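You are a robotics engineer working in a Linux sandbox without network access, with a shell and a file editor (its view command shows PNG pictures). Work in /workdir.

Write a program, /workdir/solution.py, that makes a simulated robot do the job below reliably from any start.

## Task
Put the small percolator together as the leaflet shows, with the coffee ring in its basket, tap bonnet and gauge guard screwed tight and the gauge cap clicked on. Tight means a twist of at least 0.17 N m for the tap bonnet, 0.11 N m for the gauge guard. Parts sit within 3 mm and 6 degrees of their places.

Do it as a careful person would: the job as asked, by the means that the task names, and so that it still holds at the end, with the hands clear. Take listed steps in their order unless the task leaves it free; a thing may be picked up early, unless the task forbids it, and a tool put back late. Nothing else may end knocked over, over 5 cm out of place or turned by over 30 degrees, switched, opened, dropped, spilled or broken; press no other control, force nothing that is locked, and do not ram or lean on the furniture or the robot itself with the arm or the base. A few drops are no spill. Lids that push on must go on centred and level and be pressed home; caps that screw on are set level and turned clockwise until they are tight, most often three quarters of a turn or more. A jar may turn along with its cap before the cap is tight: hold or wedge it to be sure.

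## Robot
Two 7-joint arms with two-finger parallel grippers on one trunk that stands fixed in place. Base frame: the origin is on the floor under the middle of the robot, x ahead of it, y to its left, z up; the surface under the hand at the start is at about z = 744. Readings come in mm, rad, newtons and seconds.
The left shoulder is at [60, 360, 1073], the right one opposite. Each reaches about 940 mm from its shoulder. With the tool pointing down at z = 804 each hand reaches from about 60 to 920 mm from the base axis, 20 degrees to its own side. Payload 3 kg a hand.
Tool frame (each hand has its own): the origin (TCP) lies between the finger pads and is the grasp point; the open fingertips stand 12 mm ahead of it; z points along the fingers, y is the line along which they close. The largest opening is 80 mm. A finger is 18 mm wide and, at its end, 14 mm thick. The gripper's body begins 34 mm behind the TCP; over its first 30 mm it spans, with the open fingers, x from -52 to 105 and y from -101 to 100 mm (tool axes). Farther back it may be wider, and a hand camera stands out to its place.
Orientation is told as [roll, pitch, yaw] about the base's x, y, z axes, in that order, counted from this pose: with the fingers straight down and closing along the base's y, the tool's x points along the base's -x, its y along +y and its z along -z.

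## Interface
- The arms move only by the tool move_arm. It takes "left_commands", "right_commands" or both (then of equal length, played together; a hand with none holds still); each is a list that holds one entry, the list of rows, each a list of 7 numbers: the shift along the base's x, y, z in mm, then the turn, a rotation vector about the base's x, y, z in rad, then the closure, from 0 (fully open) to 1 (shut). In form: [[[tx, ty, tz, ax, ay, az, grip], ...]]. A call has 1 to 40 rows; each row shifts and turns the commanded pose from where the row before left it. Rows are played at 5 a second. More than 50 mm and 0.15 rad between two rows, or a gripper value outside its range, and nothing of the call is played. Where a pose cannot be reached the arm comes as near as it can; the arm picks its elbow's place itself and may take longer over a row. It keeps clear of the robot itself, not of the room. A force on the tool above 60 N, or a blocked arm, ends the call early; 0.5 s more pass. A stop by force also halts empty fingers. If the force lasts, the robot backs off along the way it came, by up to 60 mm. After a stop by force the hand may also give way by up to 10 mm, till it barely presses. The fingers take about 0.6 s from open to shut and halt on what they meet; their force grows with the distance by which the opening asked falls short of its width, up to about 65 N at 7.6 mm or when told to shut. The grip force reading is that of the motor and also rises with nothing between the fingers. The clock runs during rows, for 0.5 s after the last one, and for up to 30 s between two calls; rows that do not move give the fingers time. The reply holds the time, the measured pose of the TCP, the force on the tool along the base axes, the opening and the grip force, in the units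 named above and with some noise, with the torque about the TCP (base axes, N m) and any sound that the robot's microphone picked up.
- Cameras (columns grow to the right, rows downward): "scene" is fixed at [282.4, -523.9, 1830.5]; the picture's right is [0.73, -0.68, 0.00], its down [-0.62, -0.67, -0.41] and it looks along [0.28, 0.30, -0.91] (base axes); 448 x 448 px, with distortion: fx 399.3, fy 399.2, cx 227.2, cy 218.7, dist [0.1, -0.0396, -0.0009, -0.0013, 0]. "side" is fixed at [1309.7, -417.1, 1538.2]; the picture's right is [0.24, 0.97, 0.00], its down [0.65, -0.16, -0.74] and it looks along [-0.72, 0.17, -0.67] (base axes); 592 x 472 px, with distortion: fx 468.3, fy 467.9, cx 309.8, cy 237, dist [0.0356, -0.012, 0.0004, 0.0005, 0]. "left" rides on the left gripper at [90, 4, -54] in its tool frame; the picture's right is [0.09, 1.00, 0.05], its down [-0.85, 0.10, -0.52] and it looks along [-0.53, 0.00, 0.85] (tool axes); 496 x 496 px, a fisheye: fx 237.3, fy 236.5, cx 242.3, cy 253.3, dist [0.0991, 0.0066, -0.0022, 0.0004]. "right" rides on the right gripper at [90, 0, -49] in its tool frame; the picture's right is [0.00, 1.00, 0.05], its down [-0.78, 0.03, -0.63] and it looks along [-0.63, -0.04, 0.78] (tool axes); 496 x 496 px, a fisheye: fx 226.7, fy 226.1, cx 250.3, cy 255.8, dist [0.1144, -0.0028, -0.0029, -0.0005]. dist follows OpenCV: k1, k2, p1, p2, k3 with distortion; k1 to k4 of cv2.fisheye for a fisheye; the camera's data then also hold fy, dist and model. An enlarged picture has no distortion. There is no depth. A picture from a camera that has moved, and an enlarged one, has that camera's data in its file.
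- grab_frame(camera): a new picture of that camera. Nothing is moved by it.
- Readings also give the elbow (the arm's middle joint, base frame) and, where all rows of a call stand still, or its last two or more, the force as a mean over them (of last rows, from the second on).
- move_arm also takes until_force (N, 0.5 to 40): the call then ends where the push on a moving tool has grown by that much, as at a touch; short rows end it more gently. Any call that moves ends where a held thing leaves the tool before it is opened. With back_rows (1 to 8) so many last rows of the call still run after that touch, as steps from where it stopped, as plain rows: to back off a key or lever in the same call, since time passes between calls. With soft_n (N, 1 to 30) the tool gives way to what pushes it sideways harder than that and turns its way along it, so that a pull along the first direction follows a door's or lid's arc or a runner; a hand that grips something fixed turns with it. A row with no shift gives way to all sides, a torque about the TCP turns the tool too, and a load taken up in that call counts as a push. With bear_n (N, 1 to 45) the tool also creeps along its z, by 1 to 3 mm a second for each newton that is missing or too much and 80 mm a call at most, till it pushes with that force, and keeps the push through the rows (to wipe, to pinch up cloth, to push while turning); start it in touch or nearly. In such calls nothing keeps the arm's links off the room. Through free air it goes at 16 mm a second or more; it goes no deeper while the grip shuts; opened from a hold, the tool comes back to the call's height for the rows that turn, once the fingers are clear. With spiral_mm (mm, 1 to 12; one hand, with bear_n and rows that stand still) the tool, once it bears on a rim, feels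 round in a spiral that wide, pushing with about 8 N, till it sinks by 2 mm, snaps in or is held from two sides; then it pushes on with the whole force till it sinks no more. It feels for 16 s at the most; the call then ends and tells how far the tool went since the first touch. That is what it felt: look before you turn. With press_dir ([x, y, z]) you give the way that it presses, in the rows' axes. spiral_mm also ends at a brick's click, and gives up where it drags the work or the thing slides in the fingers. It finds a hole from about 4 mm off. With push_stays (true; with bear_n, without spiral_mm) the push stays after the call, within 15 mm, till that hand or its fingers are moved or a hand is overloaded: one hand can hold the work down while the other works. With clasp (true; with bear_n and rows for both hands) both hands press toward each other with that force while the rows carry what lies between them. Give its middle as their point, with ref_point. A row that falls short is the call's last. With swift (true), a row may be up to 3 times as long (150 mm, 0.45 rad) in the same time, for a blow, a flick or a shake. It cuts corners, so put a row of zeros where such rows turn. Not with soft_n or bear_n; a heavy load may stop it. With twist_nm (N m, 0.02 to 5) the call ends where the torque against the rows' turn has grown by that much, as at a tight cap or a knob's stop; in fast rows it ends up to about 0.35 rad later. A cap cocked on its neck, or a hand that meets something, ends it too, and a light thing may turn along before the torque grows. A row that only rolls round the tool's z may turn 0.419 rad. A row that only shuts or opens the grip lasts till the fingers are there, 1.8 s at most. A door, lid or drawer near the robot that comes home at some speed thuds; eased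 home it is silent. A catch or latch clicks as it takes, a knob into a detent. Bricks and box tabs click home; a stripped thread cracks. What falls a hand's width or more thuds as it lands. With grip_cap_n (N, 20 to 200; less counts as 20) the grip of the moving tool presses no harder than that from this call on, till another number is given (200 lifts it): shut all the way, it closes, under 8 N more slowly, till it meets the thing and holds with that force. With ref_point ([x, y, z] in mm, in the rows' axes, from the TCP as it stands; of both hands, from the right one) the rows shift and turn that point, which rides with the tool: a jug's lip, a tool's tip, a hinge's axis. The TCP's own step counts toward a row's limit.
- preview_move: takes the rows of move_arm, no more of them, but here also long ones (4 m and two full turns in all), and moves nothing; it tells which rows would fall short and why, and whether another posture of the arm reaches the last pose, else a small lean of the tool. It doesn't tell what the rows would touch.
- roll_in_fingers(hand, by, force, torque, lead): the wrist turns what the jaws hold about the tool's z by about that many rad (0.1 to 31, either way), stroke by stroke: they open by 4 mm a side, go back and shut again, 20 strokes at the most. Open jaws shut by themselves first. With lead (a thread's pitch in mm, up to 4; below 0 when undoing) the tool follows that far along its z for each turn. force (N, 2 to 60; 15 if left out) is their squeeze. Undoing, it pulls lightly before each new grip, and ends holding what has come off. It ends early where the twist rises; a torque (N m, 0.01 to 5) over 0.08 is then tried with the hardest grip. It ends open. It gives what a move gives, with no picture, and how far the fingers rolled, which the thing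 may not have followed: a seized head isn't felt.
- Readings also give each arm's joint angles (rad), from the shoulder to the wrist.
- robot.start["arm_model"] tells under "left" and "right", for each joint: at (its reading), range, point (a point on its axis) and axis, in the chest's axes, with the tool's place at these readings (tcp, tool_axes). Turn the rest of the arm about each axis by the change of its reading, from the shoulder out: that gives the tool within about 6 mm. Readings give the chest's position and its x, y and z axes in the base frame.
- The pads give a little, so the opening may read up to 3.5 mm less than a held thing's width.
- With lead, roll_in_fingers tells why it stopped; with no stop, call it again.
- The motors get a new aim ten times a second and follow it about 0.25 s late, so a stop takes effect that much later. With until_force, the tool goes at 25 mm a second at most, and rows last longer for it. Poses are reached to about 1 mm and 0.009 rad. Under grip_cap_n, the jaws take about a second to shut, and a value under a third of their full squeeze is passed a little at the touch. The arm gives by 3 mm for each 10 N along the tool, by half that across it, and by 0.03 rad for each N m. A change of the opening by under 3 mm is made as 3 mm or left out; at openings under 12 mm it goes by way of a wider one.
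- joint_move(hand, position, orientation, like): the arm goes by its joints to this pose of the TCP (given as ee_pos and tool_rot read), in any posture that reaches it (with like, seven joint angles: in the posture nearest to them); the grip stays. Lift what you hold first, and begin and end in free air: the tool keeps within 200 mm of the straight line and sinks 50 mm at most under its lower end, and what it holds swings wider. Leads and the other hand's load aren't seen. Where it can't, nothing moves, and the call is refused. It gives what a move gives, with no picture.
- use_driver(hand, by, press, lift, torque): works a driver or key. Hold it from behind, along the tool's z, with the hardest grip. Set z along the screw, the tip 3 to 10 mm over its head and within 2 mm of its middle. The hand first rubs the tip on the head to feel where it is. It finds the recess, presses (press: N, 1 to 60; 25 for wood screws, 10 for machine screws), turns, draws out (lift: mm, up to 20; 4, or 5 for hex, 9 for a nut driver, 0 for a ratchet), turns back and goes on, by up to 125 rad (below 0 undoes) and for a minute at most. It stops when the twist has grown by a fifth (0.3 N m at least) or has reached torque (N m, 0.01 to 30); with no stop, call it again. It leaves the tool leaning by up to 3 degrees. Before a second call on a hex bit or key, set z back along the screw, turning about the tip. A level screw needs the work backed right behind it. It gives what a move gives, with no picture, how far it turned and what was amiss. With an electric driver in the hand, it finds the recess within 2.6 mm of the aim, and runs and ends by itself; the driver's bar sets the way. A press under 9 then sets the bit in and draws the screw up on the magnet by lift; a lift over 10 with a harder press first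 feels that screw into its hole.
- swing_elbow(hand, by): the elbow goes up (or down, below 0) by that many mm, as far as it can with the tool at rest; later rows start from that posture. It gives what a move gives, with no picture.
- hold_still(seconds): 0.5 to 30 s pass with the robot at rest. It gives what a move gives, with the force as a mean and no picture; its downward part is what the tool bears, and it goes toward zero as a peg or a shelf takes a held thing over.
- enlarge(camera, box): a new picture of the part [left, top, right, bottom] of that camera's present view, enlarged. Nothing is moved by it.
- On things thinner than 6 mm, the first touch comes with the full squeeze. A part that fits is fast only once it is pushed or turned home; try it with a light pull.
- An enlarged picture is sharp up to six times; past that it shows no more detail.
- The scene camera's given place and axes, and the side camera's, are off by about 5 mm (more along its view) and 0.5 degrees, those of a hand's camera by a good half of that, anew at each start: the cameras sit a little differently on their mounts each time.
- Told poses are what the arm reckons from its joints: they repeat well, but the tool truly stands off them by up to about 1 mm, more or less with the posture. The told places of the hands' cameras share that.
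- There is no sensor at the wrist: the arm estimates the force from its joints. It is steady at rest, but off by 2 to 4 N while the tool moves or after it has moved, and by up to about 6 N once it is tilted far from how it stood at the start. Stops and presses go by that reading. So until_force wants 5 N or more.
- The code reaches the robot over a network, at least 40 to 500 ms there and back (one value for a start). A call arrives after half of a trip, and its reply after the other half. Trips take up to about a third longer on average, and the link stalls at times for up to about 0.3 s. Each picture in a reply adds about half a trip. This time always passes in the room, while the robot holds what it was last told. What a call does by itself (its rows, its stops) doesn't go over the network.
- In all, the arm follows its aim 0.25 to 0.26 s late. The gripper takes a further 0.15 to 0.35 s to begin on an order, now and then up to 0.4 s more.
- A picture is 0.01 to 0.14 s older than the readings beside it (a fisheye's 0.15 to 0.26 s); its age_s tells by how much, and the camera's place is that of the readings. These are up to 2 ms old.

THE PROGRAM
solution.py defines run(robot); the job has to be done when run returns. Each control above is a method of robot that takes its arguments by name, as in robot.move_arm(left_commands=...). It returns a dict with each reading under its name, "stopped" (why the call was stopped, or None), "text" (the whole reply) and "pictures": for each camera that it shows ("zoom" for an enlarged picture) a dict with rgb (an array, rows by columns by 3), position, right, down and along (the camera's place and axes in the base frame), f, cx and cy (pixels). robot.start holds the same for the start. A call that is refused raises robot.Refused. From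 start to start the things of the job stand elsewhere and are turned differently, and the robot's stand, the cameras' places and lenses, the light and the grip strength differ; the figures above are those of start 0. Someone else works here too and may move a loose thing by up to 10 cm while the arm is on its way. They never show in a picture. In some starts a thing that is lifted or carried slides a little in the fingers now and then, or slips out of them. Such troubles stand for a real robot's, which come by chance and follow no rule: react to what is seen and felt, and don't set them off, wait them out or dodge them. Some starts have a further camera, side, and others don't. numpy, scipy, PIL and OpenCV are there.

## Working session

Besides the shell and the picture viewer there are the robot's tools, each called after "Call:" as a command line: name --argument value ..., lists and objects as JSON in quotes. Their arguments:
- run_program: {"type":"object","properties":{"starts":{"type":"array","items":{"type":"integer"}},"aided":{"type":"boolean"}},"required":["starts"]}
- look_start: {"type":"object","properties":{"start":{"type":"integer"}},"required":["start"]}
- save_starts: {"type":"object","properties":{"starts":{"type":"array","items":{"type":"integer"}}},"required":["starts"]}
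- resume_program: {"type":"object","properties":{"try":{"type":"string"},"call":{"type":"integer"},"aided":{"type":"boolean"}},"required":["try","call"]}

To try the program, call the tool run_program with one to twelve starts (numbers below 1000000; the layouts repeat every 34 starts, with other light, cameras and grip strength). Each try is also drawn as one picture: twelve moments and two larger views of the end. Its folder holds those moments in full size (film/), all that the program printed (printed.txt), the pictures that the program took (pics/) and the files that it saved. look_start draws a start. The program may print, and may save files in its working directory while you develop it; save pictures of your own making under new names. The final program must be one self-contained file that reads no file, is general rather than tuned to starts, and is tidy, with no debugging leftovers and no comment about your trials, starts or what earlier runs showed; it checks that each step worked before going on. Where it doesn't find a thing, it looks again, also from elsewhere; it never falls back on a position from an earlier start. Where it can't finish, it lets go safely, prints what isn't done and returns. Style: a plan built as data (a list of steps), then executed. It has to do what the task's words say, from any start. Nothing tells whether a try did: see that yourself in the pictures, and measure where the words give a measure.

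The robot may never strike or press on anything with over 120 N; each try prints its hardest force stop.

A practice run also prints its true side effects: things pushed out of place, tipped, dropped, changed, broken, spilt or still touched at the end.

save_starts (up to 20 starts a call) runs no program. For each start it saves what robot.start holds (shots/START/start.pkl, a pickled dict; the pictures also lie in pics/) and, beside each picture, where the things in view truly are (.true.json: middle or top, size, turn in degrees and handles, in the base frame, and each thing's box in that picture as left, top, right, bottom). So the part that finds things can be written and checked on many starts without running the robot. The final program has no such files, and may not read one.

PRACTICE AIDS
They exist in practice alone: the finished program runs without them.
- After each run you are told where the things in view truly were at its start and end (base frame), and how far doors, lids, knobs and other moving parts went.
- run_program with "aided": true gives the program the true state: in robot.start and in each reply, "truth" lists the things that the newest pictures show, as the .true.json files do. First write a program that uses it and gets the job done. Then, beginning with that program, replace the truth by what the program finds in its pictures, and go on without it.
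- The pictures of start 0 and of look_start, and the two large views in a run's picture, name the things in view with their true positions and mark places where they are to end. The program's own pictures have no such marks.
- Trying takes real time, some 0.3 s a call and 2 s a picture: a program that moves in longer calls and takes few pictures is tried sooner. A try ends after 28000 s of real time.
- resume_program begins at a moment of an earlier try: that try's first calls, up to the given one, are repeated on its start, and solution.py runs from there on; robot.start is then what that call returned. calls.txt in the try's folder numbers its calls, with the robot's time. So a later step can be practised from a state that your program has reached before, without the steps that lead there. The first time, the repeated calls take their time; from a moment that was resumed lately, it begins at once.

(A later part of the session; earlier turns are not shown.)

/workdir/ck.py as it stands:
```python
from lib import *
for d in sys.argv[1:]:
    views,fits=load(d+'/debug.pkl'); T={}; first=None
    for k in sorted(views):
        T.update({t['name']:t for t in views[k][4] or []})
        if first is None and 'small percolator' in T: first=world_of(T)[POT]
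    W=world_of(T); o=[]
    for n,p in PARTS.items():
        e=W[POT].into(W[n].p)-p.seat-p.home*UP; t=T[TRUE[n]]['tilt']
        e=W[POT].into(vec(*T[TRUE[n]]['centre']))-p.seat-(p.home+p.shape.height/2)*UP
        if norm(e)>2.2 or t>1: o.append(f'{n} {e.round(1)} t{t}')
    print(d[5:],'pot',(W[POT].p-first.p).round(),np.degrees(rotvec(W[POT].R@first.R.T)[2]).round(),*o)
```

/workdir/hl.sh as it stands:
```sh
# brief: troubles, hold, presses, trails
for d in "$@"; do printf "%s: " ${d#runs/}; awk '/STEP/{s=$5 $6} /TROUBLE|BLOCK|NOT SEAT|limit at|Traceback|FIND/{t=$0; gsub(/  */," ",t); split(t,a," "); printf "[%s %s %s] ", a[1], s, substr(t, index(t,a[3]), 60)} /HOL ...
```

Call:
run_program --starts '[148,149,150,151,152,153,154,155]' --aided true

```text
start 148: the program ran to its end; ended at 1248 s after 626 calls; force stops 0; side effects: none; picture: runs/065_start148/film.png
truly, at the start (base frame, mm): pump stem middle [686.0, 118.0, 812.0], turned 107.0 degrees; stem spring middle [634.0, 125.0, 745.0], turned 75.0 degrees; coffee basket middle [648.0, 242.0, 761.0], turned 26.0 degrees; coffee filter ring middle [561.0, -398.0, 746.0], turned -83.0 degrees; spreader plate middle [527.0, 159.0, 745.0], turned 109.0 degrees; percolator lid middle [714.0, -453.0, 760.0], turned 81.0 degrees; tap seat cup middle [465.0, 319.0, 756.0], turned 53.0 degrees; tap spring middle [497.0, 318.0, 744.0], turned 85.0 degrees; sight tube middle [663.0, -346.0, 800.0], turned -49.0 degrees; tap bonnet middle [501.0, 260.0, 753.0], turned 26.0 degrees; gauge guard middle [706.0, -320.0, 799.0], turned -123.0 degrees; gauge cap middle [563.0, -557.0, 749.0], turned -94.0 degrees; basket tray middle [592.0, 198.0, 739.0], turned -87.0 degrees; small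 percolator middle [704.0, -125.0, 845.0], turned -45.0 degrees; lid tray middle [657.0, -450.0, 745.0], turned -77.0 degrees
truly, at the end (base frame, mm): pump stem middle [723.0, -108.0, 870.0], turned 105.0 degrees; stem spring middle [724.0, -108.0, 874.0], turned 4.0 degrees; coffee basket middle [724.0, -107.0, 906.0], turned 24.0 degrees; coffee filter ring middle [726.0, -107.0, 894.0], turned -49.0 degrees; spreader plate middle [723.0, -107.0, 933.0], turned 107.0 degrees; percolator lid middle [723.0, -108.0, 973.0], turned 81.0 degrees; tap seat cup middle [629.0, -196.0, 826.0], turned 31.0 degrees; tap spring middle [629.0, -196.0, 830.0], turned -158.0 degrees; sight tube middle [729.0, -227.0, 886.0], turned -34.0 degrees; tap bonnet middle [628.0, -196.0, 850.0], turned -167.0 degrees; gauge guard middle [729.0, -227.0, 877.0], turned -65.0 degrees; gauge cap middle [729.0, -227.0, 944.0], turned -46.0 degrees

start 149: the program ran to its end; ended at 1174 s after 659 calls; force stops 0; side effects: none; picture: runs/065_start149/film.png
truly, at the start (base frame, mm): pump stem middle [641.0, 105.0, 815.0], turned 56.0 degrees; stem spring middle [600.0, 66.0, 748.0], turned 83.0 degrees; coffee basket middle [563.0, 219.0, 765.0], turned 123.0 degrees; coffee filter ring middle [609.0, -348.0, 749.0], turned -93.0 degrees; spreader plate middle [500.0, 80.0, 748.0], turned -155.0 degrees; percolator lid middle [734.0, -437.0, 764.0], turned -130.0 degrees; tap seat cup middle [675.0, 242.0, 756.0], turned -57.0 degrees; tap spring middle [466.0, 311.0, 743.0], turned 15.0 degrees; sight tube middle [734.0, -298.0, 804.0], turned 144.0 degrees; tap bonnet middle [372.0, 217.0, 758.0], turned -25.0 degrees; gauge guard middle [763.0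, -293.0, 803.0], turned -63.0 degrees; gauge cap middle [609.0, -475.0, 752.0], turned 100.0 degrees; small percolator middle [638.0, -110.0, 849.0], turned -113.0 degrees; basket tray middle [525.0, 151.0, 742.0], turned -68.0 degrees; percolator leaflet middle [837.0, 241.0, 869.0], turned -65.0 degrees; lid tray middle [709.0, -418.0, 748.0], turned -80.0 degrees
truly, at the end (base frame, mm): pump stem middle [661.0, -120.0, 873.0], turned 57.0 degrees; stem spring middle [661.0, -121.0, 877.0], turned 81.0 degrees; coffee basket middle [662.0, -120.0, 910.0], turned 124.0 degrees; coffee filter ring middle [660.0, -120.0, 897.0], turned 120.0 degrees; spreader plate middle [662.0, -120.0, 936.0], turned -154.0 degrees; percolator lid middle [660.0, -120.0, 977.0], turned -130.0 degrees; tap seat cup middle [541.0, -71.0, 830.0], turned -70.0 degrees; tap spring middle [541.0, -70.0, 834.0], turned 41.0 degrees; sight tube middle [555.0, -175.0, 890.0], turned 144.0 degrees; tap bonnet middle [541.0, -70.0, 853.0], turned -179.0 degrees; gauge guard middle [555.0, -175.0, 881.0], turned -33.0 degrees; gauge cap middle [555.0, -175.0, 949.0], turned 101.0 degrees

start 150: the program ran to its end; ended at 1172 s after 652 calls; force stops 0; side effects: none; picture: runs/065_start150/film.png
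truly, at the start (base frame, mm): pump stem middle [570.0, 200.0, 821.0], turned -84.0 degrees; stem spring middle [603.0, 199.0, 754.0], turned 131.0 degrees; coffee basket middle [507.0, 321.0, 771.0], turned -167.0 degrees; coffee filter ring middle [488.0, -237.0, 755.0], turned 163.0 degrees; spreader plate middle [424.0, 182.0, 754.0], turned -165.0 degrees; percolator lid middle [630.0, -339.0, 770.0], turned 32.0 degrees; tap seat cup middle [519.0, 202.0, 765.0], turned 114.0 degrees; tap spring middle [393.0, 84.0, 749.0], turned 125.0 degrees; sight tube middle [602.0, -214.0, 810.0], turned -107.0 degrees; tap bonnet middle [394.0, 296.0, 762.0], turned -180.0 degrees; gauge guard middle [636.0, -195.0, 809.0], turned 24.0 degrees; gauge cap middle [459.0, -315.0, 758.0], turned 10.0 degrees; lid tray middle [573.0, -295.0, 754.0], turned -85.0 degrees; small percolator middle [616.0, 3.0, 855.0], turned -36.0 degrees; basket tray middle [462.0, 261.0, 748.0], turned -77.0 degrees
truly, at the end (base frame, mm): pump stem middle [627.0, 15.0, 879.0], turned -85.0 degrees; stem spring middle [627.0, 15.0, 883.0], turned 126.0 degrees; coffee basket middle [628.0, 15.0, 916.0], turned -168.0 degrees; coffee filter ring middle [629.0, 16.0, 903.0], turned 177.0 degrees; spreader plate middle [629.0, 15.0, 942.0], turned -166.0 degrees; percolator lid middle [628.0, 14.0, 983.0], turned 28.0 degrees; tap seat cup middle [549.0, -89.0, 836.0], turned 155.0 degrees; tap spring middle [549.0, -89.0, 840.0], turned 99.0 degrees; sight tube middle [653.0, -101.0, 896.0], turned -107.0 degrees; tap bonnet middle [548.0, -88.0, 859.0], turned -136.0 degrees; gauge guard middle [653.0, -101.0, 887.0], turned 67.0 degrees; gauge cap middle [653.0, -101.0, 953.0],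 turned -4.0 degrees

start 151: the program ran to its end; ended at 1192 s after 589 calls; force stops 0; side effects: none; picture: runs/065_start151/film.png
truly, at the start (base frame, mm): pump stem middle [752.0, 236.0, 817.0], turned 164.0 degrees; stem spring middle [683.0, 225.0, 750.0], turned -146.0 degrees; coffee basket middle [732.0, 366.0, 767.0], turned 178.0 degrees; coffee filter ring middle [663.0, -207.0, 751.0], turned 148.0 degrees; spreader plate middle [600.0, 266.0, 750.0], turned 76.0 degrees; percolator lid middle [768.0, -322.0, 766.0], turned 48.0 degrees; tap seat cup middle [634.0, 409.0, 761.0], turned 164.0 degrees; tap spring middle [605.0, 395.0, 749.0], turned -158.0 degrees; sight tube middle [759.0, -167.0, 806.0], turned 27.0 degrees; tap bonnet middle [549.0, 403.0, 760.0], turned -50.0 degrees; gauge guard middle [829.0, -160.0, 805.0], turned -38.0 degrees; gauge cap middle [622.0, -292.0, 754.0], turned -16.0 degrees; basket tray middle [664.0, 323.0, 744.0], turned -91.0 degrees
truly, at the end (base frame, mm): pump stem middle [785.0, 21.0, 875.0], turned 165.0 degrees; stem spring middle [785.0, 22.0, 879.0], turned 155.0 degrees; coffee basket middle [785.0, 21.0, 912.0], turned 178.0 degrees; coffee filter ring middle [786.0, 19.0, 899.0], turned 149.0 degrees; spreader plate middle [785.0, 20.0, 938.0], turned 77.0 degrees; percolator lid middle [784.0, 22.0, 979.0], turned 49.0 degrees; tap seat cup middle [659.0, -13.0, 831.0], turned 165.0 degrees; tap spring middle [660.0, -12.0, 835.0], turned -168.0 degrees; sight tube middle [733.0, -86.0, 892.0], turned 27.0 degrees; tap bonnet middle [659.0, -12.0, 855.0], turned 91.0 degrees; gauge guard middle [734.0, -86.0, 883.0], turned -39.0 degrees; gauge cap middle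 [734.0, -86.0, 949.0], turned -2.0 degrees

start 152: the program ran to its end; ended at 1281 s after 698 calls; force stops 0; side effects: none; picture: runs/065_start152/film.png
truly, at the start (base frame, mm): pump stem middle [549.0, 118.0, 822.0], turned -55.0 degrees; stem spring middle [382.0, 234.0, 755.0], turned -76.0 degrees; coffee basket middle [483.0, 268.0, 772.0], turned 99.0 degrees; coffee filter ring middle [440.0, -320.0, 756.0], turned 51.0 degrees; spreader plate middle [400.0, 136.0, 755.0], turned -35.0 degrees; percolator lid middle [585.0, -396.0, 771.0], turned 84.0 degrees; tap seat cup middle [391.0, 288.0, 766.0], turned 30.0 degrees; tap spring middle [341.0, 243.0, 754.0], turned 33.0 degrees; sight tube middle [535.0, -271.0, 811.0], turned 27.0 degrees; tap bonnet middle [343.0, 281.0, 763.0], turned -176.0 degrees; gauge guard middle [625.0, -270.0, 810.0], turned 145.0 degrees; gauge cap middle [420.0, -484.0, 759.0], turned -104.0 degrees; small percolator middle [581.0, -81.0, 856.0], turned -96.0 degrees; basket tray middle [451.0, 193.0, 749.0], turned -84.0 degrees; percolator leaflet middle [793.0, 253.0, 876.0], turned -93.0 degrees; lid tray middle [534.0, -378.0, 755.0], turned -85.0 degrees
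truly, at the end (base frame, mm): pump stem middle [599.0, -84.0, 880.0], turned -54.0 degrees; stem spring middle [600.0, -83.0, 884.0], turned -77.0 degrees; coffee basket middle [599.0, -85.0, 917.0], turned 99.0 degrees; coffee filter ring middle [600.0, -84.0, 904.0], turned 103.0 degrees; spreader plate middle [599.0, -85.0, 943.0], turned -35.0 degrees; percolator lid middle [598.0, -85.0, 984.0], turned 88.0 degrees; tap seat cup middle [470.0, -70.0, 836.0], turned 178.0 degrees; tap spring middle [470.0, -70.0, 840.0], turned 179.0 degrees; sight tube middle [512.0, -166.0, 897.0], turned 27.0 degrees; tap bonnet middle [470.0, -69.0, 860.0], turned -150.0 degrees; gauge guard middle [512.0, -166.0, 888.0], turned 111.0 degrees; gauge cap middle [512.0, -166.0, 955.0], turned -89.0 degrees

start 153: the program ran to its end; ended at 1607 s after 796 calls; force stops 0; side effects: none; picture: runs/065_start153/film.png
truly, at the start (base frame, mm): pump stem middle [738.0, 148.0, 820.0], turned 48.0 degrees; stem spring middle [667.0, 106.0, 753.0], turned 72.0 degrees; coffee basket middle [661.0, 231.0, 769.0], turned -77.0 degrees; coffee filter ring middle [632.0, -411.0, 754.0], turned 44.0 degrees; spreader plate middle [559.0, 126.0, 753.0], turned -115.0 degrees; percolator lid middle [764.0, -483.0, 768.0], turned 125.0 degrees; tap seat cup middle [551.0, 302.0, 764.0], turned -116.0 degrees; tap spring middle [519.0, 310.0, 752.0], turned 135.0 degrees; sight tube middle [717.0, -376.0, 808.0], turned 138.0 degrees; tap bonnet middle [553.0, 231.0, 761.0], turned -2.0 degrees; gauge guard middle [793.0, -332.0, 807.0], turned -152.0 degrees; gauge cap middle [598.0, -530.0, 757.0], turned -106.0 degrees; basket tray middle [619.0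, 186.0, 747.0], turned -88.0 degrees; small percolator middle [713.0, -179.0, 853.0], turned -95.0 degrees
truly, at the end (base frame, mm): pump stem middle [739.0, -183.0, 878.0], turned 52.0 degrees; stem spring middle [739.0, -182.0, 882.0], turned 76.0 degrees; coffee basket middle [739.0, -183.0, 914.0], turned -88.0 degrees; coffee filter ring middle [739.0, -183.0, 901.0], turned -28.0 degrees; spreader plate middle [739.0, -183.0, 940.0], turned -112.0 degrees; percolator lid middle [738.0, -183.0, 981.0], turned 129.0 degrees; tap seat cup middle [609.0, -180.0, 834.0], turned -146.0 degrees; tap spring middle [610.0, -180.0, 838.0], turned -146.0 degrees; sight tube middle [659.0, -272.0, 894.0], turned 139.0 degrees; tap bonnet middle [609.0, -180.0, 858.0], turned 154.0 degrees; gauge guard middle [660.0, -272.0, 885.0], turned -167.0 degrees; gauge cap middle [660.0, -272.0, 952.0], turned -91.0 degrees
Stopped: it did not sit right. Not done: fit gauge cap

start 154: the program ran to its end; ended at 1119 s after 650 calls; force stops 0; side effects: none; picture: runs/065_start154/film.png
truly, at the start (base frame, mm): pump stem middle [757.0, 156.0, 826.0], turned 112.0 degrees; stem spring middle [607.0, 302.0, 759.0], turned -150.0 degrees; coffee basket middle [709.0, 289.0, 776.0], turned 103.0 degrees; coffee filter ring middle [516.0, -355.0, 760.0], turned -59.0 degrees; spreader plate middle [604.0, 180.0, 759.0], turned 44.0 degrees; percolator lid middle [645.0, -439.0, 775.0], turned -22.0 degrees; tap seat cup middle [693.0, 169.0, 770.0], turned -52.0 degrees; tap spring middle [492.0, 239.0, 754.0], turned -29.0 degrees; sight tube middle [601.0, -295.0, 815.0], turned -4.0 degrees; tap bonnet middle [542.0, 348.0, 769.0],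 turned 26.0 degrees; gauge guard middle [687.0, -295.0, 814.0], turned 111.0 degrees; gauge cap middle [479.0, -473.0, 763.0], turned -161.0 degrees; basket tray middle [665.0, 239.0, 753.0], turned -89.0 degrees; small percolator middle [621.0, -86.0, 860.0], turned -143.0 degrees; lid tray middle [592.0, -399.0, 759.0], turned -87.0 degrees
truly, at the end (base frame, mm): pump stem middle [635.0, -106.0, 884.0], turned 110.0 degrees; stem spring middle [636.0, -106.0, 888.0], turned -135.0 degrees; coffee basket middle [636.0, -106.0, 921.0], turned 106.0 degrees; coffee filter ring middle [636.0, -107.0, 908.0], turned -117.0 degrees; spreader plate middle [635.0, -107.0, 947.0], turned 39.0 degrees; percolator lid middle [634.0, -106.0, 988.0], turned -23.0 degrees; tap seat cup middle [552.0, -6.0, 840.0], turned -78.0 degrees; tap spring middle [552.0, -6.0, 844.0], turned 94.0 degrees; sight tube middle [515.0, -103.0, 901.0], turned -4.0 degrees; tap bonnet middle [553.0, -5.0, 864.0], turned 79.0 degrees; gauge guard middle [516.0, -104.0, 892.0], turned 128.0 degrees; gauge cap middle [516.0, -104.0, 958.0], turned -162.0 degrees

start 155: the program ran to its end; ended at 1095 s after 657 calls; force stops 0; side effects: none; picture: runs/065_start155/film.png
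truly, at the start (base frame, mm): pump stem middle [794.0, 68.0, 812.0], turned 96.0 degrees; stem spring middle [738.0, -5.0, 745.0], turned 95.0 degrees; coffee basket middle [714.0, 171.0, 761.0], turned -76.0 degrees; coffee filter ring middle [606.0, -471.0, 746.0], turned -18.0 degrees; spreader plate middle [626.0, 31.0, 745.0], turned 170.0 degrees; percolator lid middle [745.0, -563.0, 760.0], turned -177.0 degrees; tap seat cup middle [831.0, 208.0, 752.0], turned 95.0 degrees; tap spring middle [603.0, 160.0, 744.0], turned 128.0 degrees; sight tube middle [679.0, -417.0, 800.0], turned -16.0 degrees; tap bonnet middle [552.0, 179.0, 765.0], turned -104.0 degrees; gauge guard middle [778.0, -407.0, 799.0], turned 105.0 degrees; gauge cap middle [602.0, -615.0, 749.0], turned -76.0 degrees; small percolator middle [678.0, -182.0, 845.0], turned -111.0 degrees; basket tray middle [673.0, 102.0, 739.0], turned -85.0 degrees; lid tray middle [688.0, -516.0, 745.0], turned -84.0 degrees
truly, at the end (base frame, mm): pump stem middle [695.0, -192.0, 870.0], turned 100.0 degrees; stem spring middle [695.0, -192.0, 874.0], turned -168.0 degrees; coffee basket middle [696.0, -192.0, 906.0], turned -114.0 degrees; coffee filter ring middle [703.0, -192.0, 894.0], turned -51.0 degrees; spreader plate middle [695.0, -191.0, 933.0], turned 173.0 degrees; percolator lid middle [694.0, -193.0, 973.0], turned -168.0 degrees; tap seat cup middle [571.0, -153.0, 826.0], turned 68.0 degrees; tap spring middle [571.0, -154.0, 830.0], turned -109.0 degrees; sight tube middle [594.0, -255.0, 886.0], turned -16.0 degrees; tap bonnet middle [571.0, -153.0, 850.0], turned -101.0 degrees; gauge guard middle [595.0, -256.0, 877.0], turned 100.0 degrees; gauge cap middle [595.0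, -256.0, 944.0], turned -76.0 degrees
```

```bash
cd /workdir; sh hl.sh runs/065* | cut -c1-220 | head -80; grep STRAY runs/065*/log.txt | cut -c1-200; python3 ck.py runs/065*
```

```text
065_start148: l18:0 l32:0 l45:0 HOLD left 76.37 s18:-0 s27:-0 lean 1.3 HOLD left 88.63 g18:0 
065_start149: [51  FIND bonnet [524.14 150.96 736.97] 300] l18:1 l32:1 l45:1 HOLD right 93.81 s18:8 s27:-1 s27:-1 lean 0.6 HOLD right 120.04 g18:1 
065_start150: l18:-0 l32:-0 l45:-0 HOLD left 94.23 s18:19 s27:17 s36:15 s45:14 s51:10 s51:6 s51:2 lean 2.2 HOLD left 103.42 [605 gaugecap TROUBLE the gauge cap was not where the hand came down] [606 gaugecap FIND gauge c
065_start151: l18:-0 l32:-0 l45:-0 HOLD right 43.98 s18:-1 s27:-1 lean 0.9 [298 bonnet TROUBLE the bonnet was not where the hand came down] [299 bonnet FIND bonnet [570.31 421.38 760.39] 180.0] g18:0 
065_start152: l18:2 l32:2 l45:2 HOLD right 108.58 s18:-1 s27:-1 lean 0.6 [279 tapspring TROUBLE the tap spring was not where the hand came down] [296 tapspring FIND tap spring [340.2 242.55 746.71] 180.0] [309 tapspring 
065_start153: l18:1 l32:1 l45:1 HOLD right 52.93 s18:7 s27:-1 s27:-1 lean 0.6 HOLD right 78.56 g18:1 g32:1 g45:1 g51:1 [605 gaugecap NOT SEATED] g18:1 g32:0 g45:1 g51:1 [626 gaugecap NOT SEATED] g18:1 g32:1 g45:0 g51:0 [
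065_start154: [45  FIND tap spring [664.36 239.15 748.12] 300] l18:2 l32:2 l45:2 HOLD right 103.82 s18:-1 s27:-4 s27:-4 lean 1.4 HOLD right 120.8 g18:1 g32:-0 
065_start155: [44  FIND bonnet [670.43 102.03 732.91] 300] [94 stemspring TROUBLE the stem spring cannot reach its place as it lies in] l18:0 l32:0 l45:0 HOLD right 96.43 s18:-1 s27:-1 lean 1.4 HOLD right 78.23 g18:1 g32
runs/065_start148/log.txt: 172  282   STRAY [-2.02 -0.39] 0.73 [724.0, -104.0, 906.0] [726.0, -104.0, 894.0]
runs/065_start149/log.txt: 193  295   STRAY [ 1.48 -0.21] 0.77 [664.0, -121.0, 910.0] [662.0, -121.0, 897.0]
runs/065_start150/log.txt: 170  241   STRAY [-0.78 -0.16] 0.66 [634.0, 25.0, 916.0] [634.0, 25.0, 903.0]
runs/065_start151/log.txt: 153  268   STRAY [-0.99  1.46] 0.77 [787.0, 27.0, 912.0] [788.0, 26.0, 899.0]
runs/065_start152/log.txt: 160  228   STRAY [-0.54 -0.08] 0.66 [608.0, -84.0, 917.0] [608.0, -84.0, 904.0]
runs/065_start153/log.txt: 164  284   STRAY [-0.02  0.39] 0.78 [740.0, -182.0, 914.0] [740.0, -182.0, 902.0]
runs/065_start154/log.txt: 193  269   STRAY [ 2.52 -0.63] 0.69 [637.0, -108.0, 921.0] [634.0, -107.0, 908.0]
runs/065_start154/log.txt: 199  287   STRAY [ 2.72 -1.32] 0.7 [637.0, -108.0, 921.0] [634.0, -107.0, 908.0]
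runs/065_start154/log.txt: 202  292   STRAY [ 2.76 -1.24] 0.69 [637.0, -108.0, 921.0] [634.0, -107.0, 908.0]
runs/065_start154/log.txt: 205  296   STRAY [ 2.75 -1.28] 0.71 [637.0, -108.0, 921.0] [634.0, -107.0, 908.0]
runs/065_start154/log.txt: 208  301   STRAY [ 2.72 -1.34] 0.71 [637.0, -108.0, 921.0] [634.0, -107.0, 908.0]
runs/065_start154/log.txt: 211  306   STRAY [ 2.63 -1.3 ] 0.7 [637.0, -108.0, 921.0] [634.0, -107.0, 908.0]
runs/065_start154/log.txt: 214  310   STRAY [ 2.59 -1.25] 0.72 [638.0, -108.0, 921.0] [635.0, -108.0, 908.0]
runs/065_start154/log.txt: 217  315   STRAY [-1.    0.03] 0.68 [638.0, -108.0, 921.0] [639.0, -109.0, 908.0]
runs/065_start154/log.txt: 219  318   STRAY [-0.48  0.4 ] 0.68 [638.0, -108.0, 921.0] [639.0, -109.0, 908.0]
runs/065_start155/log.txt: 201  316   STRAY [1.83 1.94] 0.71 [704.0, -191.0, 906.0] [702.0, -193.0, 894.0]
runs/065_start155/log.txt: 206  331   STRAY [-0.16 -1.38] 0.73 [704.0, -191.0, 906.0] [702.0, -193.0, 894.0]
runs/065_start155/log.txt: 208  334   STRAY [1.4  1.26] 0.68 [704.0, -191.0, 906.0] [702.0, -193.0, 894.0]
065_start148 pot [-0. -2.  0.] -2.0 coffee ring [-1.3  1.8  0.8] t0
065_start149 pot [-2.  0.  0.] 0.0 coffee ring [ 2.5 -0.2  0.8] t0 lid [ 2.5 -0.2  0.2] t0
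065_start150 pot [ -6. -10.   0.] -1.0
065_start151 pot [-2. -6.  0.] 1.0 coffee ring [0.4 3.4 0.8] t0 spreader plate [1.1 2.2 0.3] t0 sight tube [ 2.3 -0.1  0.2] t0
065_start152 pot [-9. -0.  0.] -1.0 lid [2.2 0.8 0.3] t0
065_start153 pot [-2. -1.  0.] 4.0 sight tube [ 2.4 -0.3 -0.8] t0
065_start154 pot [-3.  3.  0.] 2.0
065_start155 pot [-9. -1.  0.] 3.0 coffee ring [-6.3 -2.9  0.8] t0 lid [ 1.9  0.8 -0.8] t0
```

```bash
cd /workdir && cat dev/j_job.py
```

```text
# ---------------------------------------------------------------- the job

THREAD = rad(1050)  # so far the bonnet and the guard turn freely
NUDGE = rad(7)      # by so much they are turned at a time once they go stiffly
STIFF = 0.12        # which they do from this twist on, in N m
DRAG = 0.14         # from this twist on the pot may turn along
PIVOT = 10 * UP     # about this point of it the seat cup can lean in the tap


class Job(Scout):
    def __init__(self, robot):
        super().__init__(robot)
        self.turned = dict.fromkeys(PARTS, 0.0)

    def approach(self, part):
        """Brings a hand right over the part, looking on the way; tells the move that it is to make."""
        scene, ready, sought = self.scene, None, set()
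        self.unwind()
        for attempt in range(8):
            if part.name not in scene.poses and not self.find(part.name, scene.last[part.name], SHOVE + 60):
                raise DeadEnd(f"the {part.name} was not found")
            move = self.planner.move(part)
            if not move and scene.at_seat(part, scene.poses[part.name]):
                raise DeadEnd(f"the {part.name} does not sit right and cannot be reached")
            if not move:
                scene.forget(part.name)
                raise Trouble(f"neither hand can bring the {part.name} to its place")
            hand, take = move.hand, move.take
            D.log(" plan", hand.side, "direct" if move.direct else "RELAY", np.degrees(take.angles).round(), np.degrees(move.put.angles).round(), move.cost)  #D
            if hand is ready and hand.offset(take) < 10:
                return move
            ready, planned = None, scene.cloud(part.name).mean(0)
            low = max(scene.cloud(part.name)[:, 2].max() + 32, scene.table + 80, take.p[2] + 35)
            gap = opening(part, np.arcsin(scene.poses[part.name].axis @ take.pose.R[:, 1]) * fallen(scene.poses[part.name]))
            if abs(hand.gap - gap) > 2:
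                hand.open(gap)
            for height in [scene.table + CLEAR] * int(low < scene.table + CLEAR - 30) + [low]:
                self.travel(hand, take.shifted((height - take.p[2]) * UP))
                if not self.review(hand, take.p, sought):
                    break
            else:
                hand.first_view = hand.zoom(scene.cloud(part.name))
                if not scene.refine(part.name, [hand.first_view], 4, FAINT):
                    scene.forget(part.name)
                    continue
                ready, shift = hand, scene.cloud(part.name).mean(0) - planned
                if attempt > 1 and norm(shift) < 2:
                    return replace(move, take=take.shifted(shift))
        raise Trouble(f"no hand got over the {part.name}")

    def square_up(self, hand, part, middle):
        """Turns the open hand round a ring till it faces a flat of its wall, where the fingers shut farthest.

        Held at a corner, the ring jams on the inner finger and falls askew."""
        within, yaws, gaps = hand.aim.shifted(-middle), vec(-3, -1, 1, 3) * pi / 4 / part.flats, []
        for yaw in yaws:
            hand.go(upright(middle, yaw) @ within)
            hand.shut(GRIP)
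            gaps.append(hand.gap)
            hand.open(part.width + RELEASE + 2)
        hand.go(upright(middle, np.angle(-np.exp(1j * part.flats * yaws) @ gaps) / part.flats) @ within)
        hand.zoom(middle + circle(50, 0)); D.log("  FACING", (D.T.get("coffee filter ring", {}).get("yaw", np.nan) - np.degrees(hand.stance.yaw)) % 30 - 15, gaps)  #D

    def take(self, part, move):
        """Goes down and grips the part; tells where it was seen just before."""
        hand, scene, pose = move.hand, self.scene, self.scene.poses[part.name]
        above = move.take.shifted((hand.aim.p[2] - move.take.p[2] - 8) * UP).pose
        hand.play(line(hand.aim, above, 5) + line(above, move.take.pose, 5), until_force=TOUCH)
        if hand.pose.p[2] > move.take.p[2] + 5:
            raise Trouble(f"the hand met something over the {part.name}")
        things, views = scene.things(part.name), [hand.first_view, hand.zoom(scene.cloud(part.name))]
        fit = Fitting(part.shape, pose, views, (1.5, 1.5, 1.5) + (0.03 * fallen(pose),) * 3, things).solve(2.5)
        D.fit("at", part.name, fit, pose, views[1].tool)  #D
        if scene.fit(part.name, fit.pose, views[1:], 1).match < FAINT:
            scene.forget(part.name)
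            raise Trouble(f"the {part.name} was not where the hand came down")
        grasp = pose.into(move.take.pose.out(PAD * UP))[2] * UP
        miss = (move.take.p - hand.pose.p + fit.pose.out(grasp) - pose.out(grasp)) * (1, 1, 0)
        if norm(miss) > 1.5:
            hand.shift(miss, 2, until_force=TOUCH)
        if part.flats:
            self.square_up(hand, part, fit.pose.p)
        hand.shut(GRIP)
        hand.part, hand.held = part, pinched(part, hand.pose, fit.pose)
        scene.forget(part.name)
        D.log("  shut gap", hand.gap, "miss", miss)  #D
        try:
            hand.feel() if scene.at_seat(part, pose) else hand.refit(things, 0.5)
        except Trouble:
            self.let_go(hand)
            raise
        return fit.pose

    def let_go(self, hand):
        """Opens the fingers and draws them up clear of the part; if it clings to one, they go back and open wider."""
        scene, part, pose, low = self.scene, hand.part, hand.pose @ hand.held, hand.pose
        hand.part = None
        scene.note(part.name, pose)
        clear = max(scene.cloud(part.name)[:, 2].max() + 32, low.p[2] + 25)
        for play in (RELEASE, 22, 38):
            if play > RELEASE:
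                hand.go(low, 3, until_force=TOUCH)
            hand.open(part.width + play)
            hand.shift((clear - hand.aim.p[2]) * UP, 12)
            if not hand.trails(part, pose, scene.things(part.name)):
                return

    def set_down(self, hand, planned=None):
        """Sets the held part on a free spot, as near as may be to the planned stance."""
        part, scene = hand.part, self.scene
        spots = scene.free_spots(part)
        for height in (45, 30):
            stances = self.planner.rests(hand, part, hand.held, scene.relief(), spots)
            if not stances:
                raise Trouble(f"there is no free spot for the {part.name}")
            planned = min(stances, key=lambda stance: stance.cost + (planned is not None and stance.distance(planned)))
            self.travel(hand, planned.shifted(height * UP))
            with suppress(Trouble):
                hand.refit(scene.things(), 1.5)
        hand.play(line(hand.aim, planned.shifted(5 * UP).pose, 5)
                  + line(planned.shifted(5 * UP).pose, planned.shifted(-1.5 * UP).pose, 1.3), until_force=TOUCH)
        self.let_go(hand)

    def fit_pot(self, part, views, reaches, pinned=False):
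        """Finds the pot anew, most exactly at the part's seat, or if pinned just how it is turned about that.

        Tells False if it is missing from these views."""
        scene, fit = self.scene, best_of([])
        guess = scene.poses[POT].shifted((scene.table - scene.poses[POT].p[2]) / 2 * UP)
        for reach in reaches:
            doubt = (0.3, 0.3, 0.5, 0, 0, 0.01 * reach) if pinned else (0.7 * reach, 0.7 * reach, 1.0, 0, 0, 0.005 * reach)
            fit = Fitting(SHAPES[POT], guess, views, doubt, scene.things(POT), scene.seat(part, part.entry)).solve(reach)
            D.fit("pot", POT, fit, scene.poses[POT], views[-1].tool, part.seat + part.entry * UP)  #D
            near = norm(fit.pose.out(part.seat) - guess.out(part.seat)) < 2.5
            if fit.match > (FAINT if near else 0.42) and (near or fit.sight > 0.1):
                scene.note(POT, fit.pose)
                return True
        return fit.sight < 0.1

    def mouth(self, part, views):
        """Where the part enters what it goes onto."""
        scene = self.scene
        if part.onto == POT:
            return scene.seat(part, part.entry).p
        onto, pose = PARTS[part.onto], scene.poses[part.onto]
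        doubt = (2, 2, 0.8, 0.004, 0.004, 0) if onto.thread else (0.6, 0.6, 0.8, 0.012, 0.012, 0)
        fit = Fitting(onto.shape, pose, views, doubt, scene.things(onto.name), pose).solve(4)
        D.fit("onto", onto.name, fit, pose, views[-1].tool, (part.entry - onto.home) * UP)  #D
        if fit.match > FAINT:
            scene.note_with_pot(onto.name, fit.pose) if onto.thread else scene.note(onto.name, fit.pose)
        elif onto.thread:
            raise PotGone(f"the {onto.name} is not where it was")
        return scene.poses[onto.name].out((part.entry - onto.home) * UP)

    def hover(self, hand):
        """The stance in which the held part hangs over its seat, and how far it can go down from there."""
        part = hand.part
        puts = self.planner.puts(hand, part, hand.held, self.planner.room(part))
        for put in sorted(puts, key=lambda put: put.cost + min(2, hand.offset(put) / 20) + hand.offset(put) / 900):
            depth = self.scene.seat(part, part.entry + HOVER).p[2] - (put.pose @ hand.held).p[2]
            hover = put.shifted(depth * UP)
            if hand.offset(hover) < 10 or self.way(hand, hand.stance, hover):
                return hover, depth
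        raise Trouble(f"the {part.name} cannot reach its place as it lies in the fingers")

    def line_up(self, hand):
        """Holds the part over its seat and looks at both; tells where it enters and how low its foot can go."""
        part, scene, wide = hand.part, self.scene, hand.part.shape.radius > 40
        hover, _ = self.hover(hand)
        steps = [(part.shape.radius + 8) * level(hover.yaw + swing) for swing in (0, 0.6, -0.6, 1.2, -1.2) if wide]
        asides = [hover.shifted(step + 42 * UP) for step in steps]
        self.travel(hand, next((aside for aside in asides if self.planner.fits(hand, aside)), hover.shifted(42 * UP)))
        around = scene.seat(part, part.entry).out(np.r_[circle(24, 0), circle(24, -40)])
        hand.refit(scene.things(), 1.2)
        views = [hand.past_part(view) for view in (hand.frame(), hand.zoom(around, 60 * wide + 5))]
        if not self.fit_pot(part, views, (4, 10, 25)):
            raise PotGone("the pot is not where it was")
        hover, depth = self.hover(hand)
        self.travel(hand, hover)
        near = hand.zoom(np.r_[around, (hand.pose @ hand.held).out(part.shape.cloud)], 20 * wide + 4)
        hand.refit(scene.things(), 0.8, near)
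        views = views[not wide:] + [hand.past_part(near)]
        self.fit_pot(part, views, (2,))
        mouth = self.mouth(part, views)
        return mouth, mouth[2] + HOVER - depth

    def lower(self, hand, mouth, floor):
        """Lowers the held part upright through the mouth; tells the height of its foot in the pot."""
        part, scene = hand.part, self.scene
        base = mouth[2] - part.entry
        floor += np.interp(floor - base - part.rest, (0.4, 0.6, 8), (-2.5, 0, 1))
        R = attitude(vec(hand.stance.yaw, *righting(hand.held)))
        centre = scene.seat(part, 0).p if part.onto == "pump stem" else mouth
        heights = [mouth[2] + HOVER] * 2
        while heights[-1] > floor:
            slow = heights[-1] > mouth[2] - 22 or heights[-1] < max(floor, base + part.inside * part.push) + 12
            heights.append(max(floor, heights[-1] - (1.5 if slow else 5)))
        shares = np.interp(heights, (mouth[2] - 45, mouth[2] - 15), (1, 0))
        poses = [Pose(vec(*(mouth + share * (centre - mouth))[:2], height) - R @ hand.held.p, R)
                 for share, height in zip(shares, heights)]
        hand.play(line(hand.aim, poses[0], 3) + poses[1:], until_force=TOUCH)
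        D.log("  lowered to", (hand.pose @ hand.held).p[2] - base, "floor", floor - base, "off", ((hand.pose @ hand.held).p - mouth)[:2], "F", hand.reading("ft_force"))  #D
        hand.refit(scene.things(), 0.6)
        D.truly(part)  #D
        return (hand.pose @ hand.held).p[2] - base

    def twist_in(self, hand):
        """Works the held part home by turning it to and fro; a straight push would tip the pot."""
        part, foot, (low, high) = hand.part, (hand.pose @ hand.held).p, self.planner.leeway(hand)
        depth, within = foot[2] - self.scene.seat(part, part.home - 3).p[2], hand.aim.shifted(-foot)
        yaws = np.r_[span(0, high, 0.135), span(high, low, 0.135), span(low, 0, 0.135)][1:]
        count = ceil(depth / (4.4 * (high - low))) * len(yaws)
        hand.play([upright(foot - depth * min(1, k / count) * UP, yaws[k % len(yaws)]) @ within
                   for k in range(count + len(yaws))], until_force=13)
        D.log("  twisted", (hand.pose @ hand.held).out(32 * UP), "to", (hand.pose @ hand.held).p[2] - self.scene.poses[POT].p[2], "F", hand.reading("ft_force"), "gap", hand.gap); hand.zoom((hand.pose @ hand.held).out(part.shape.cloud), 20); D.truly(part)  #D

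    def press(self, hand):
        """Presses the held part, harder as long as it is not home, till it sinks no more."""
        part, force, before = hand.part, 18, np.inf
        for _ in range(7):
            hand.bear(force, grip_cap_n=2.4 * force)
            short = (hand.pose @ hand.held).p[2] - self.scene.seat(part, part.home).p[2]
            D.log("  pressed", force, "short", short, "F", hand.reading("ft_force"), "gap", hand.gap)  #D
            if short < 2.5 and before - short < 0.8:
                break
            before, force = short, min(force + 9 * (short > 0.5 or force < 20), 51)
        hand.bear(5)
        D.log("  eased short", (hand.pose @ hand.held).p[2] - self.scene.seat(part, part.home).p[2], "F", hand.reading("ft_force"))  #D

    def press_top(self, hand, part):
        """Presses on a part's top with the shut fingertips, harder and harder unless it clicks; in a grip it would slide."""
        top, R = self.scene.poses[part.name].out(part.shape.height * UP), hand.aim.R
        tip = R @ vec(np.clip(-80 * R[2, 0], -8.8, 8.8), 0, 12)
        hand.open(0)
        over = Pose(top - tip + 8 * UP, R)
        hand.play(line(hand.aim, over, 5) + line(over, over.shifted(-15 * UP), 1.3), until_force=TOUCH)
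        for force in (18, 32, 45) + (51,) * part.click:
            hand.bear(force)
            D.log("  pressed", force, "short", *(hand.pose.p + tip - self.scene.seat(part, part.home + part.shape.height).p)[[2, 0, 1]].round(1).tolist(), "F", hand.reading("ft_force"))  #D
            if hand.clicked:
                break
        hand.bear(5)
        hand.shift(22 * UP, 8)
        hand.open(part.width + RELEASE)

    @contextmanager
    def pot_held(self, hand, poses):
        """Has the other hand hold the pot down by the lid's knob while this one takes these poses; tells whether it does."""
        other, way, held = self.other(hand), None, False
        try:
            with suppress(Trouble):
                for hold in self.planner.holds(hand)([*map(stance_of, poses)])[:6]:
                    self.park(other)
                    way = self.way(other, other.stance, hold)
                    if way and apart(bulk(other.chain, way), bulk(hand.chain, [hand.stance])).min() > 40:
< truncated lines 256-301 >
                hand.shift(rise * UP)
            cloud = scene.seat(part, height).out(np.r_[shape.cloud, circle(22, -40), circle(22, part.entry - height)])
            views += [hand.zoom(cloud)] + ([hand.frame()] if part.seat is AXIS else [])
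            scene.note(part.name, scene.seat(part, height))
            if part.onto != "gauge guard":
                self.fit_pot(part, views, (2,))
            seat = scene.seat(part, height)
            fit = best_of(Fitting(shape, seat @ upright(lift * UP, 2 * pi * k / shape.spins), views,
                                  doubt + (0.015, 0.015, 0.4 * (shape.spins > 1)), scene.things(part.name)).solve(4)
                          for lift in span(0, (part.entry - height) * bool(rise), 9) for k in range(shape.spins))
            off = seat.into(fit.pose.out(shape.middle)) - shape.middle
            off[2] = max(off[2], off[2] / 3)  # a part cannot sink below its seat
            D.fit("inspect", part.name, fit, seat); D.log("  off", off, np.degrees(fit.pose.lean)); D.truly(part)  #D
            if fit.match > (FAINT if rise else 0.42) and norm(off) < (part.slack if rise else 2.8) and fit.pose.lean < rad(5.5):
                scene.note(part.name, fit.pose)
                return True
        if fit.match > SEEN:
            scene.note(part.name, fit.pose)
        else:
            scene.forget(part.name)
        return False

    def recover(self):
        """Gets both hands empty and up into free air."""
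        for hand in self.hands:
            if part := hand.part:
                self.scene.last[part.name] = hand.pose.p
                hand.play([hand.aim] * 3)
                if hand.gap < EMPTY:
                    hand.part = None
                elif self.scene.depth(part, hand.pose @ hand.held) < part.inside:
                    self.let_go(hand)
            if hand.aim.p[2] < self.scene.table + HIGH - 40:
                hand.shift(40 * UP, 10)
            if hand.part:
                self.set_down(hand)

    def back_off(self):
        """Leaves the stances in which something went wrong, and shuns them from now on."""
        self.planner.failed += [hand.stance for hand in self.hands]
        with suppress(Trouble):
            self.recover()
        self.unwind()

    def fit(self, name):
        """Takes a part to its seat, trying anew till it is seen to sit there."""
        part, scene, reason, tries = PARTS[name], self.scene, "it did not sit right", 0
        self.planner.failed.clear()
        for hand in self.hands:
            hand.clicked = False
        for _ in range(10):
            try:
                self.recover() if any(hand.part for hand in self.hands) else None
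                move = self.approach(part)
                hand, wedged = move.hand, scene.wedged(part)
                seen = self.take(part, move)
                if wedged:
                    self.seat(hand, seen)
                else:
                    hand.follow([hand.stance.shifted(height * UP) for height in (4, 10, 18, 30)])
                    if not move.direct:
                        self.set_down(hand, move.put)
                        continue
                    self.insert(hand)
                tries += 1
                if self.inspect(hand, part, part.rest) and (
                        any(hand.clicked for hand in self.hands) if part.click
                        else not part.push or tries > 2 or scene.depth(part) < part.home + 1.8):
                    return scene.seated.append(name)
                D.log("  NOT SEATED")  #D
            except DeadEnd:
                raise
            except Trouble as trouble:
                reason = trouble
                D.log("  TROUBLE", trouble)  #D
                self.back_off()
                if isinstance(trouble, PotGone):
                    self.find_pot([], SHOVE)
        raise DeadEnd(reason)

    def stray(self, hand, part):
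        """Looks for the shift that would bring a part to the middle of what it lies in."""
        scene, onto = self.scene, PARTS[part.onto]
        views = [hand.zoom(scene.cloud(onto.name))]
        under = Fitting(onto.shape, scene.poses[onto.name], views, (1.5, 1.5, 1, 0.005, 0.005, 0), scene.things(onto.name)).solve(3)
        guess = Pose(vec(*scene.poses[part.name].p[:2], under.pose.p[2] + part.home - onto.home))
        fit = Fitting(part.shape, guess, views, (3, 3, 0.2, 0.003, 0.003, 0), scene.things(part.name)).solve(7)
        D.fit("stray", part.name, fit, guess); D.log("  STRAY", (under.pose.p - fit.pose.p)[:2], under.match, *(D.T.get(TRUE[n], {}).get("centre") for n in (onto.name, part.name)))  #D
        if min(under.match, fit.match) < FAINT:
            raise Trouble(f"the {part.name} is not seen in the {onto.name}")
        scene.note(part.name, fit.pose)
        return (under.pose.p - fit.pose.p) * (1, 1, 0)

    def brush(self, part, shift):
        """Strokes a fingertip over a ring, lower and lower till it comes along and lies in the middle; tells the hand."""
        (hand, stance), height = self.planner.fingertip(part, shift), 3.5
        hand.open(WIDEST)
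        self.travel(hand, stance.shifted(65 * UP))
        for _ in range(14):
            start, end = (stance.shifted(sign * (shift + unit(shift)) / 2 + height * UP).pose for sign in (-1, 1))
            over = start.shifted(4 * UP)
            stopped = hand.play(line(hand.aim, over, 3) + line(over, start, 1.3) + [start] + line(start, end, 1), until_force=TOUCH)
            D.log("  brushed", height, hand.pose.p - end.p, hand.reading("ft_force"))  #D
            hand.shift(6 * UP, 3)
            before, shift = shift, self.stray(hand, part)
            if norm(shift) < 1.5:
                break
            height += 1 if stopped else -0.7 * (norm(before - shift) < 0.8)
        hand.shift(65 * UP, 8)
        return hand

    def slide(self, name):
        """Looks whether a ring has fallen into the middle, and slides it there if not."""
        part, place, tried = PARTS[name], self.scene.poses[name].p, []
        hand = min(self.hands, key=lambda hand: norm(hand.aim.p - place))
        for limit in (2.2, 2.4, 2.8, 3.0):
            try:
                shift = self.stray(hand or self.visit(place, HIGH, tried), part)
                if norm(shift) < limit:
                    return
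                hand = self.brush(part, shift)
            except Trouble:
                hand = None
                self.back_off()
        print(f"Not quite done: the {name} is not seen to lie in the middle.")

    def plumb(self, name):
        """Looks from above whether a part that can lean in its seat stands straight, and straightens it if not."""
        part, scene, tried = PARTS[name], self.scene, []
        for limit in np.radians([3, 4, 5, 5.5]):
            try:
                views = [self.visit(scene.poses[name].p, CLEAR + 50, tried).zoom(scene.cloud(name), 12)]
            except Trouble:
                self.back_off()
                continue
            self.fit_pot(part, views, (3,))
            seat = scene.seat(part, part.home)
            fit = Fitting(part.shape, seat, views, (0.2, 0.2, 0.4, 0.06, 0.06, 0), scene.things(name), seat.shifted(PIVOT)).solve(4)
            D.fit("plumb", name, fit, seat); D.truly(part)  #D
            if fit.match > FAINT:
                scene.note(name, fit.pose)
                if fit.pose.lean < limit:
                    return
                with suppress(Trouble):
                    move = self.approach(part)
                    self.seat(move.hand, self.take(part, move))
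                self.recover()
                scene.note(name, seat)
                tried.clear()
        print(f"Not quite done: the {name} is not seen to stand straight.")

    def centre(self, hand, part, views, swung=False):
        """Looks where a part on its thread stands now; the pot has gone with it, and may have swung round it."""
        scene, pose, spins = self.scene, self.scene.poses[part.name], part.shape.spins
        views.append(hand.zoom(scene.cloud(part.name)))
        fit = best_of(Fitting(part.shape, upright(pose.p, 2 * pi * k / spins), views[-2:], (2, 2, 1, 0, 0, 0.3 * (spins > 1)),
                              scene.things(part.name)).solve(4) for k in range(spins))
        D.fit("centre", part.name, fit, pose, hand.pose, part.bite * UP); D.truly(part)  #D
        if fit.match < FAINT:
            raise Trouble(f"the {part.name} is not seen on its thread")
        scene.note_with_pot(part.name, fit.pose)
        if swung or norm((fit.pose.p - pose.p)[:2]) > 1.2:
            self.fit_pot(part, [hand.frame()], (12,), pinned=True)
            scene.note(part.name, fit.pose)

    @contextmanager
    def engaged(self, part, firm=False, hold=False):
        """Has an open hand round a part on its thread; tells the hand, its pose by the angle turned, and the greatest angle."""
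        scene, views, clear = self.scene, [], (part.shape.height - part.bite + 25) * UP
        self.unwind()
        hand, stance, sweep = self.planner.sweep(part, firm, hold)
        within = scene.seat(part, part.home).inverse() @ stance.pose

        def arc(angle):
            return Pose(scene.poses[part.name].p, scene.poses[POT].R) @ upright(AXIS, -angle) @ within

        hand.open(part.width + part.play - 2)
        self.travel(hand, stance_of(arc(0).shifted(clear)))
        self.centre(hand, part, views, firm)
        hand.go(arc(0), 5, until_force=TOUCH)
        if hand.pose.p[2] > arc(0).p[2] + 5:
            raise Trouble(f"the hand did not get down round the {part.name}")
        self.centre(hand, part, views, firm)
        yield hand, arc, sweep
        hand.shift(clear, 12)
        self.centre(hand, part, [], True)

    def stroke(self, hand, part, poses, grip):
        """Grips a part, turns it through the poses and lets go; tells the twist that it bore, and the push aside."""
        hand.shut(grip, poses[1:] + poses[-1:] * 2)
        twist, push, gripped = hand.reading("ft_torque"), hand.reading("ft_force"), hand.gap > part.width - 5
        hand.open(part.width + part.play - 2)
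        self.turned[part.name] += gripped * norm(rotvec(poses[-1].R @ poses[0].R.T))
        D.log("  stroke", round(np.degrees(norm(rotvec(poses[-1].R @ poses[0].R.T)))), "grip", grip, "F", push - hand.reading("ft_force"), "T", twist[2], "twist", gripped * (twist - hand.reading("ft_torque"))[2])  #D
        return gripped * (twist - hand.reading("ft_torque"))[2], norm((push - hand.reading("ft_force"))[:2])

    def run_down(self, part):
        """Turns a part by long and light strokes till its thread is nearly used up, or till it goes stiffly."""
        with self.engaged(part) as (hand, arc, sweep):
            stiff = 0
            for count in range(ceil(THREAD / sweep) + 12):
                angle = NUDGE if stiff else min(sweep, THREAD - self.turned[part.name])
                twist, push = self.stroke(hand, part, [*map(arc, span(0, angle, 0.14))], LIGHT_GRIP)
                stiff, look, views = (stiff + 1) * (twist > STIFF), count % 3 == 0 or push > 3, []
                if stiff > 2 or self.turned[part.name] > THREAD - NUDGE:
                    break
                if look:
                    self.centre(hand, part, views)
                hand.play(line(hand.aim, arc(angle), 5) + [*map(arc, span(angle, 0, 0.145)[1:])])
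                if look:
                    self.centre(hand, part, views)
                    hand.go(arc(0))

    def tighten(self, part, twist):
        """Turns a part by short and firm strokes, with the pot held where it might turn along too soon; tells the hand.

        It is tight once it has twice borne well over this twist, or has borne that and dragged the pot round."""
        scene, squeeze, felt, hold = self.scene, 620, [0.0], twist > DRAG
        with (self.engaged(part, True, hold) as (hand, arc, sweep),
              self.pot_held(hand, [arc(0), arc(sweep)]) if hold else nullcontext() as held):
            pot = scene.poses[POT]
            for _ in range(20 + ceil(max(0, THREAD - self.turned[part.name]) / sweep)):
                angle = NUDGE if felt[-1] > STIFF else sweep
                felt.append(self.stroke(hand, part, [*map(arc, span(0, angle, 0.05))], squeeze / part.width)[0])
                self.centre(hand, part, [], not held)
                swung = heading(pot.R[:, 0] @ scene.poses[POT].R) > rad(4)
                if sorted(felt)[-2] > twist + 0.1 or felt[-1] > twist + 0.35 or swung and max(felt) > twist:
                    return hand
                if norm(scene.poses[POT].p - pot.p) > 22:
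                    break
                squeeze = min(squeeze + 110 * (0.1 < felt[-1] < twist + 0.13 or len(felt) > 5), 1150)
                hand.play(line(hand.aim, arc(angle), 5) + [*map(arc, span(angle, 0, 0.145)[1:])])
            print(f"Not quite done: the {part.name} was not felt to be tight.")
        return hand

    def screw(self, name, twist):
        """Screws a part tight, and makes sure that it sits at its place then."""
        part, reason = PARTS[name], "it did not screw down"
        self.planner.failed.clear()
        for _ in range(4):
            try:
                if self.turned[name] < THREAD - NUDGE:
                    self.run_down(part)
                if self.inspect(self.tighten(part, twist), part, part.home):
                    return
            except Trouble as trouble:
                reason = trouble
                D.log("  TROUBLE", trouble)  #D
                self.back_off()
            self.scene.note(name, self.scene.seat(part, np.interp(self.turned[name], (0, THREAD), (part.rest, part.home))))
            with suppress(Trouble):
                self.find_pot([], 40)
        raise DeadEnd(reason)

    def withdraw(self):
        """Lets go safely and takes both hands clear."""
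        with suppress(Trouble):
            self.recover()
        for hand in self.hands:
            with suppress(Trouble):
                self.park(hand)


PLAN = [
    ("survey",),
    ("fit", "pump stem"),
    ("fit", "stem spring"),
    ("fit", "basket"),
    ("fit", "coffee ring"),
    ("slide", "coffee ring"),
    ("fit", "spreader plate"),
    ("fit", "lid"),
    ("fit", "seat cup"),
    ("plumb", "seat cup"),
    ("fit", "tap spring"),
    ("fit", "bonnet"),
    ("screw", "bonnet", 0.17),
    ("fit", "gauge guard"),
    ("screw", "gauge guard", 0.11),
    ("fit", "sight tube"),
    ("fit", "gauge cap"),
]


def run(robot):
    robot = D.wrap(robot)  #D
    job = Job(robot)
    for index, (action, *details) in enumerate(PLAN):
        try:
            D.log("STEP", action, *details); D.dump(job, PLAN[index])  #D
            getattr(job, action)(*details)
        except Trouble as trouble:
            print(f"Stopped: {trouble}. Not done: " + ", ".join(" ".join(step[:2]) for step in PLAN[index:]))
            break
    job.withdraw()
```

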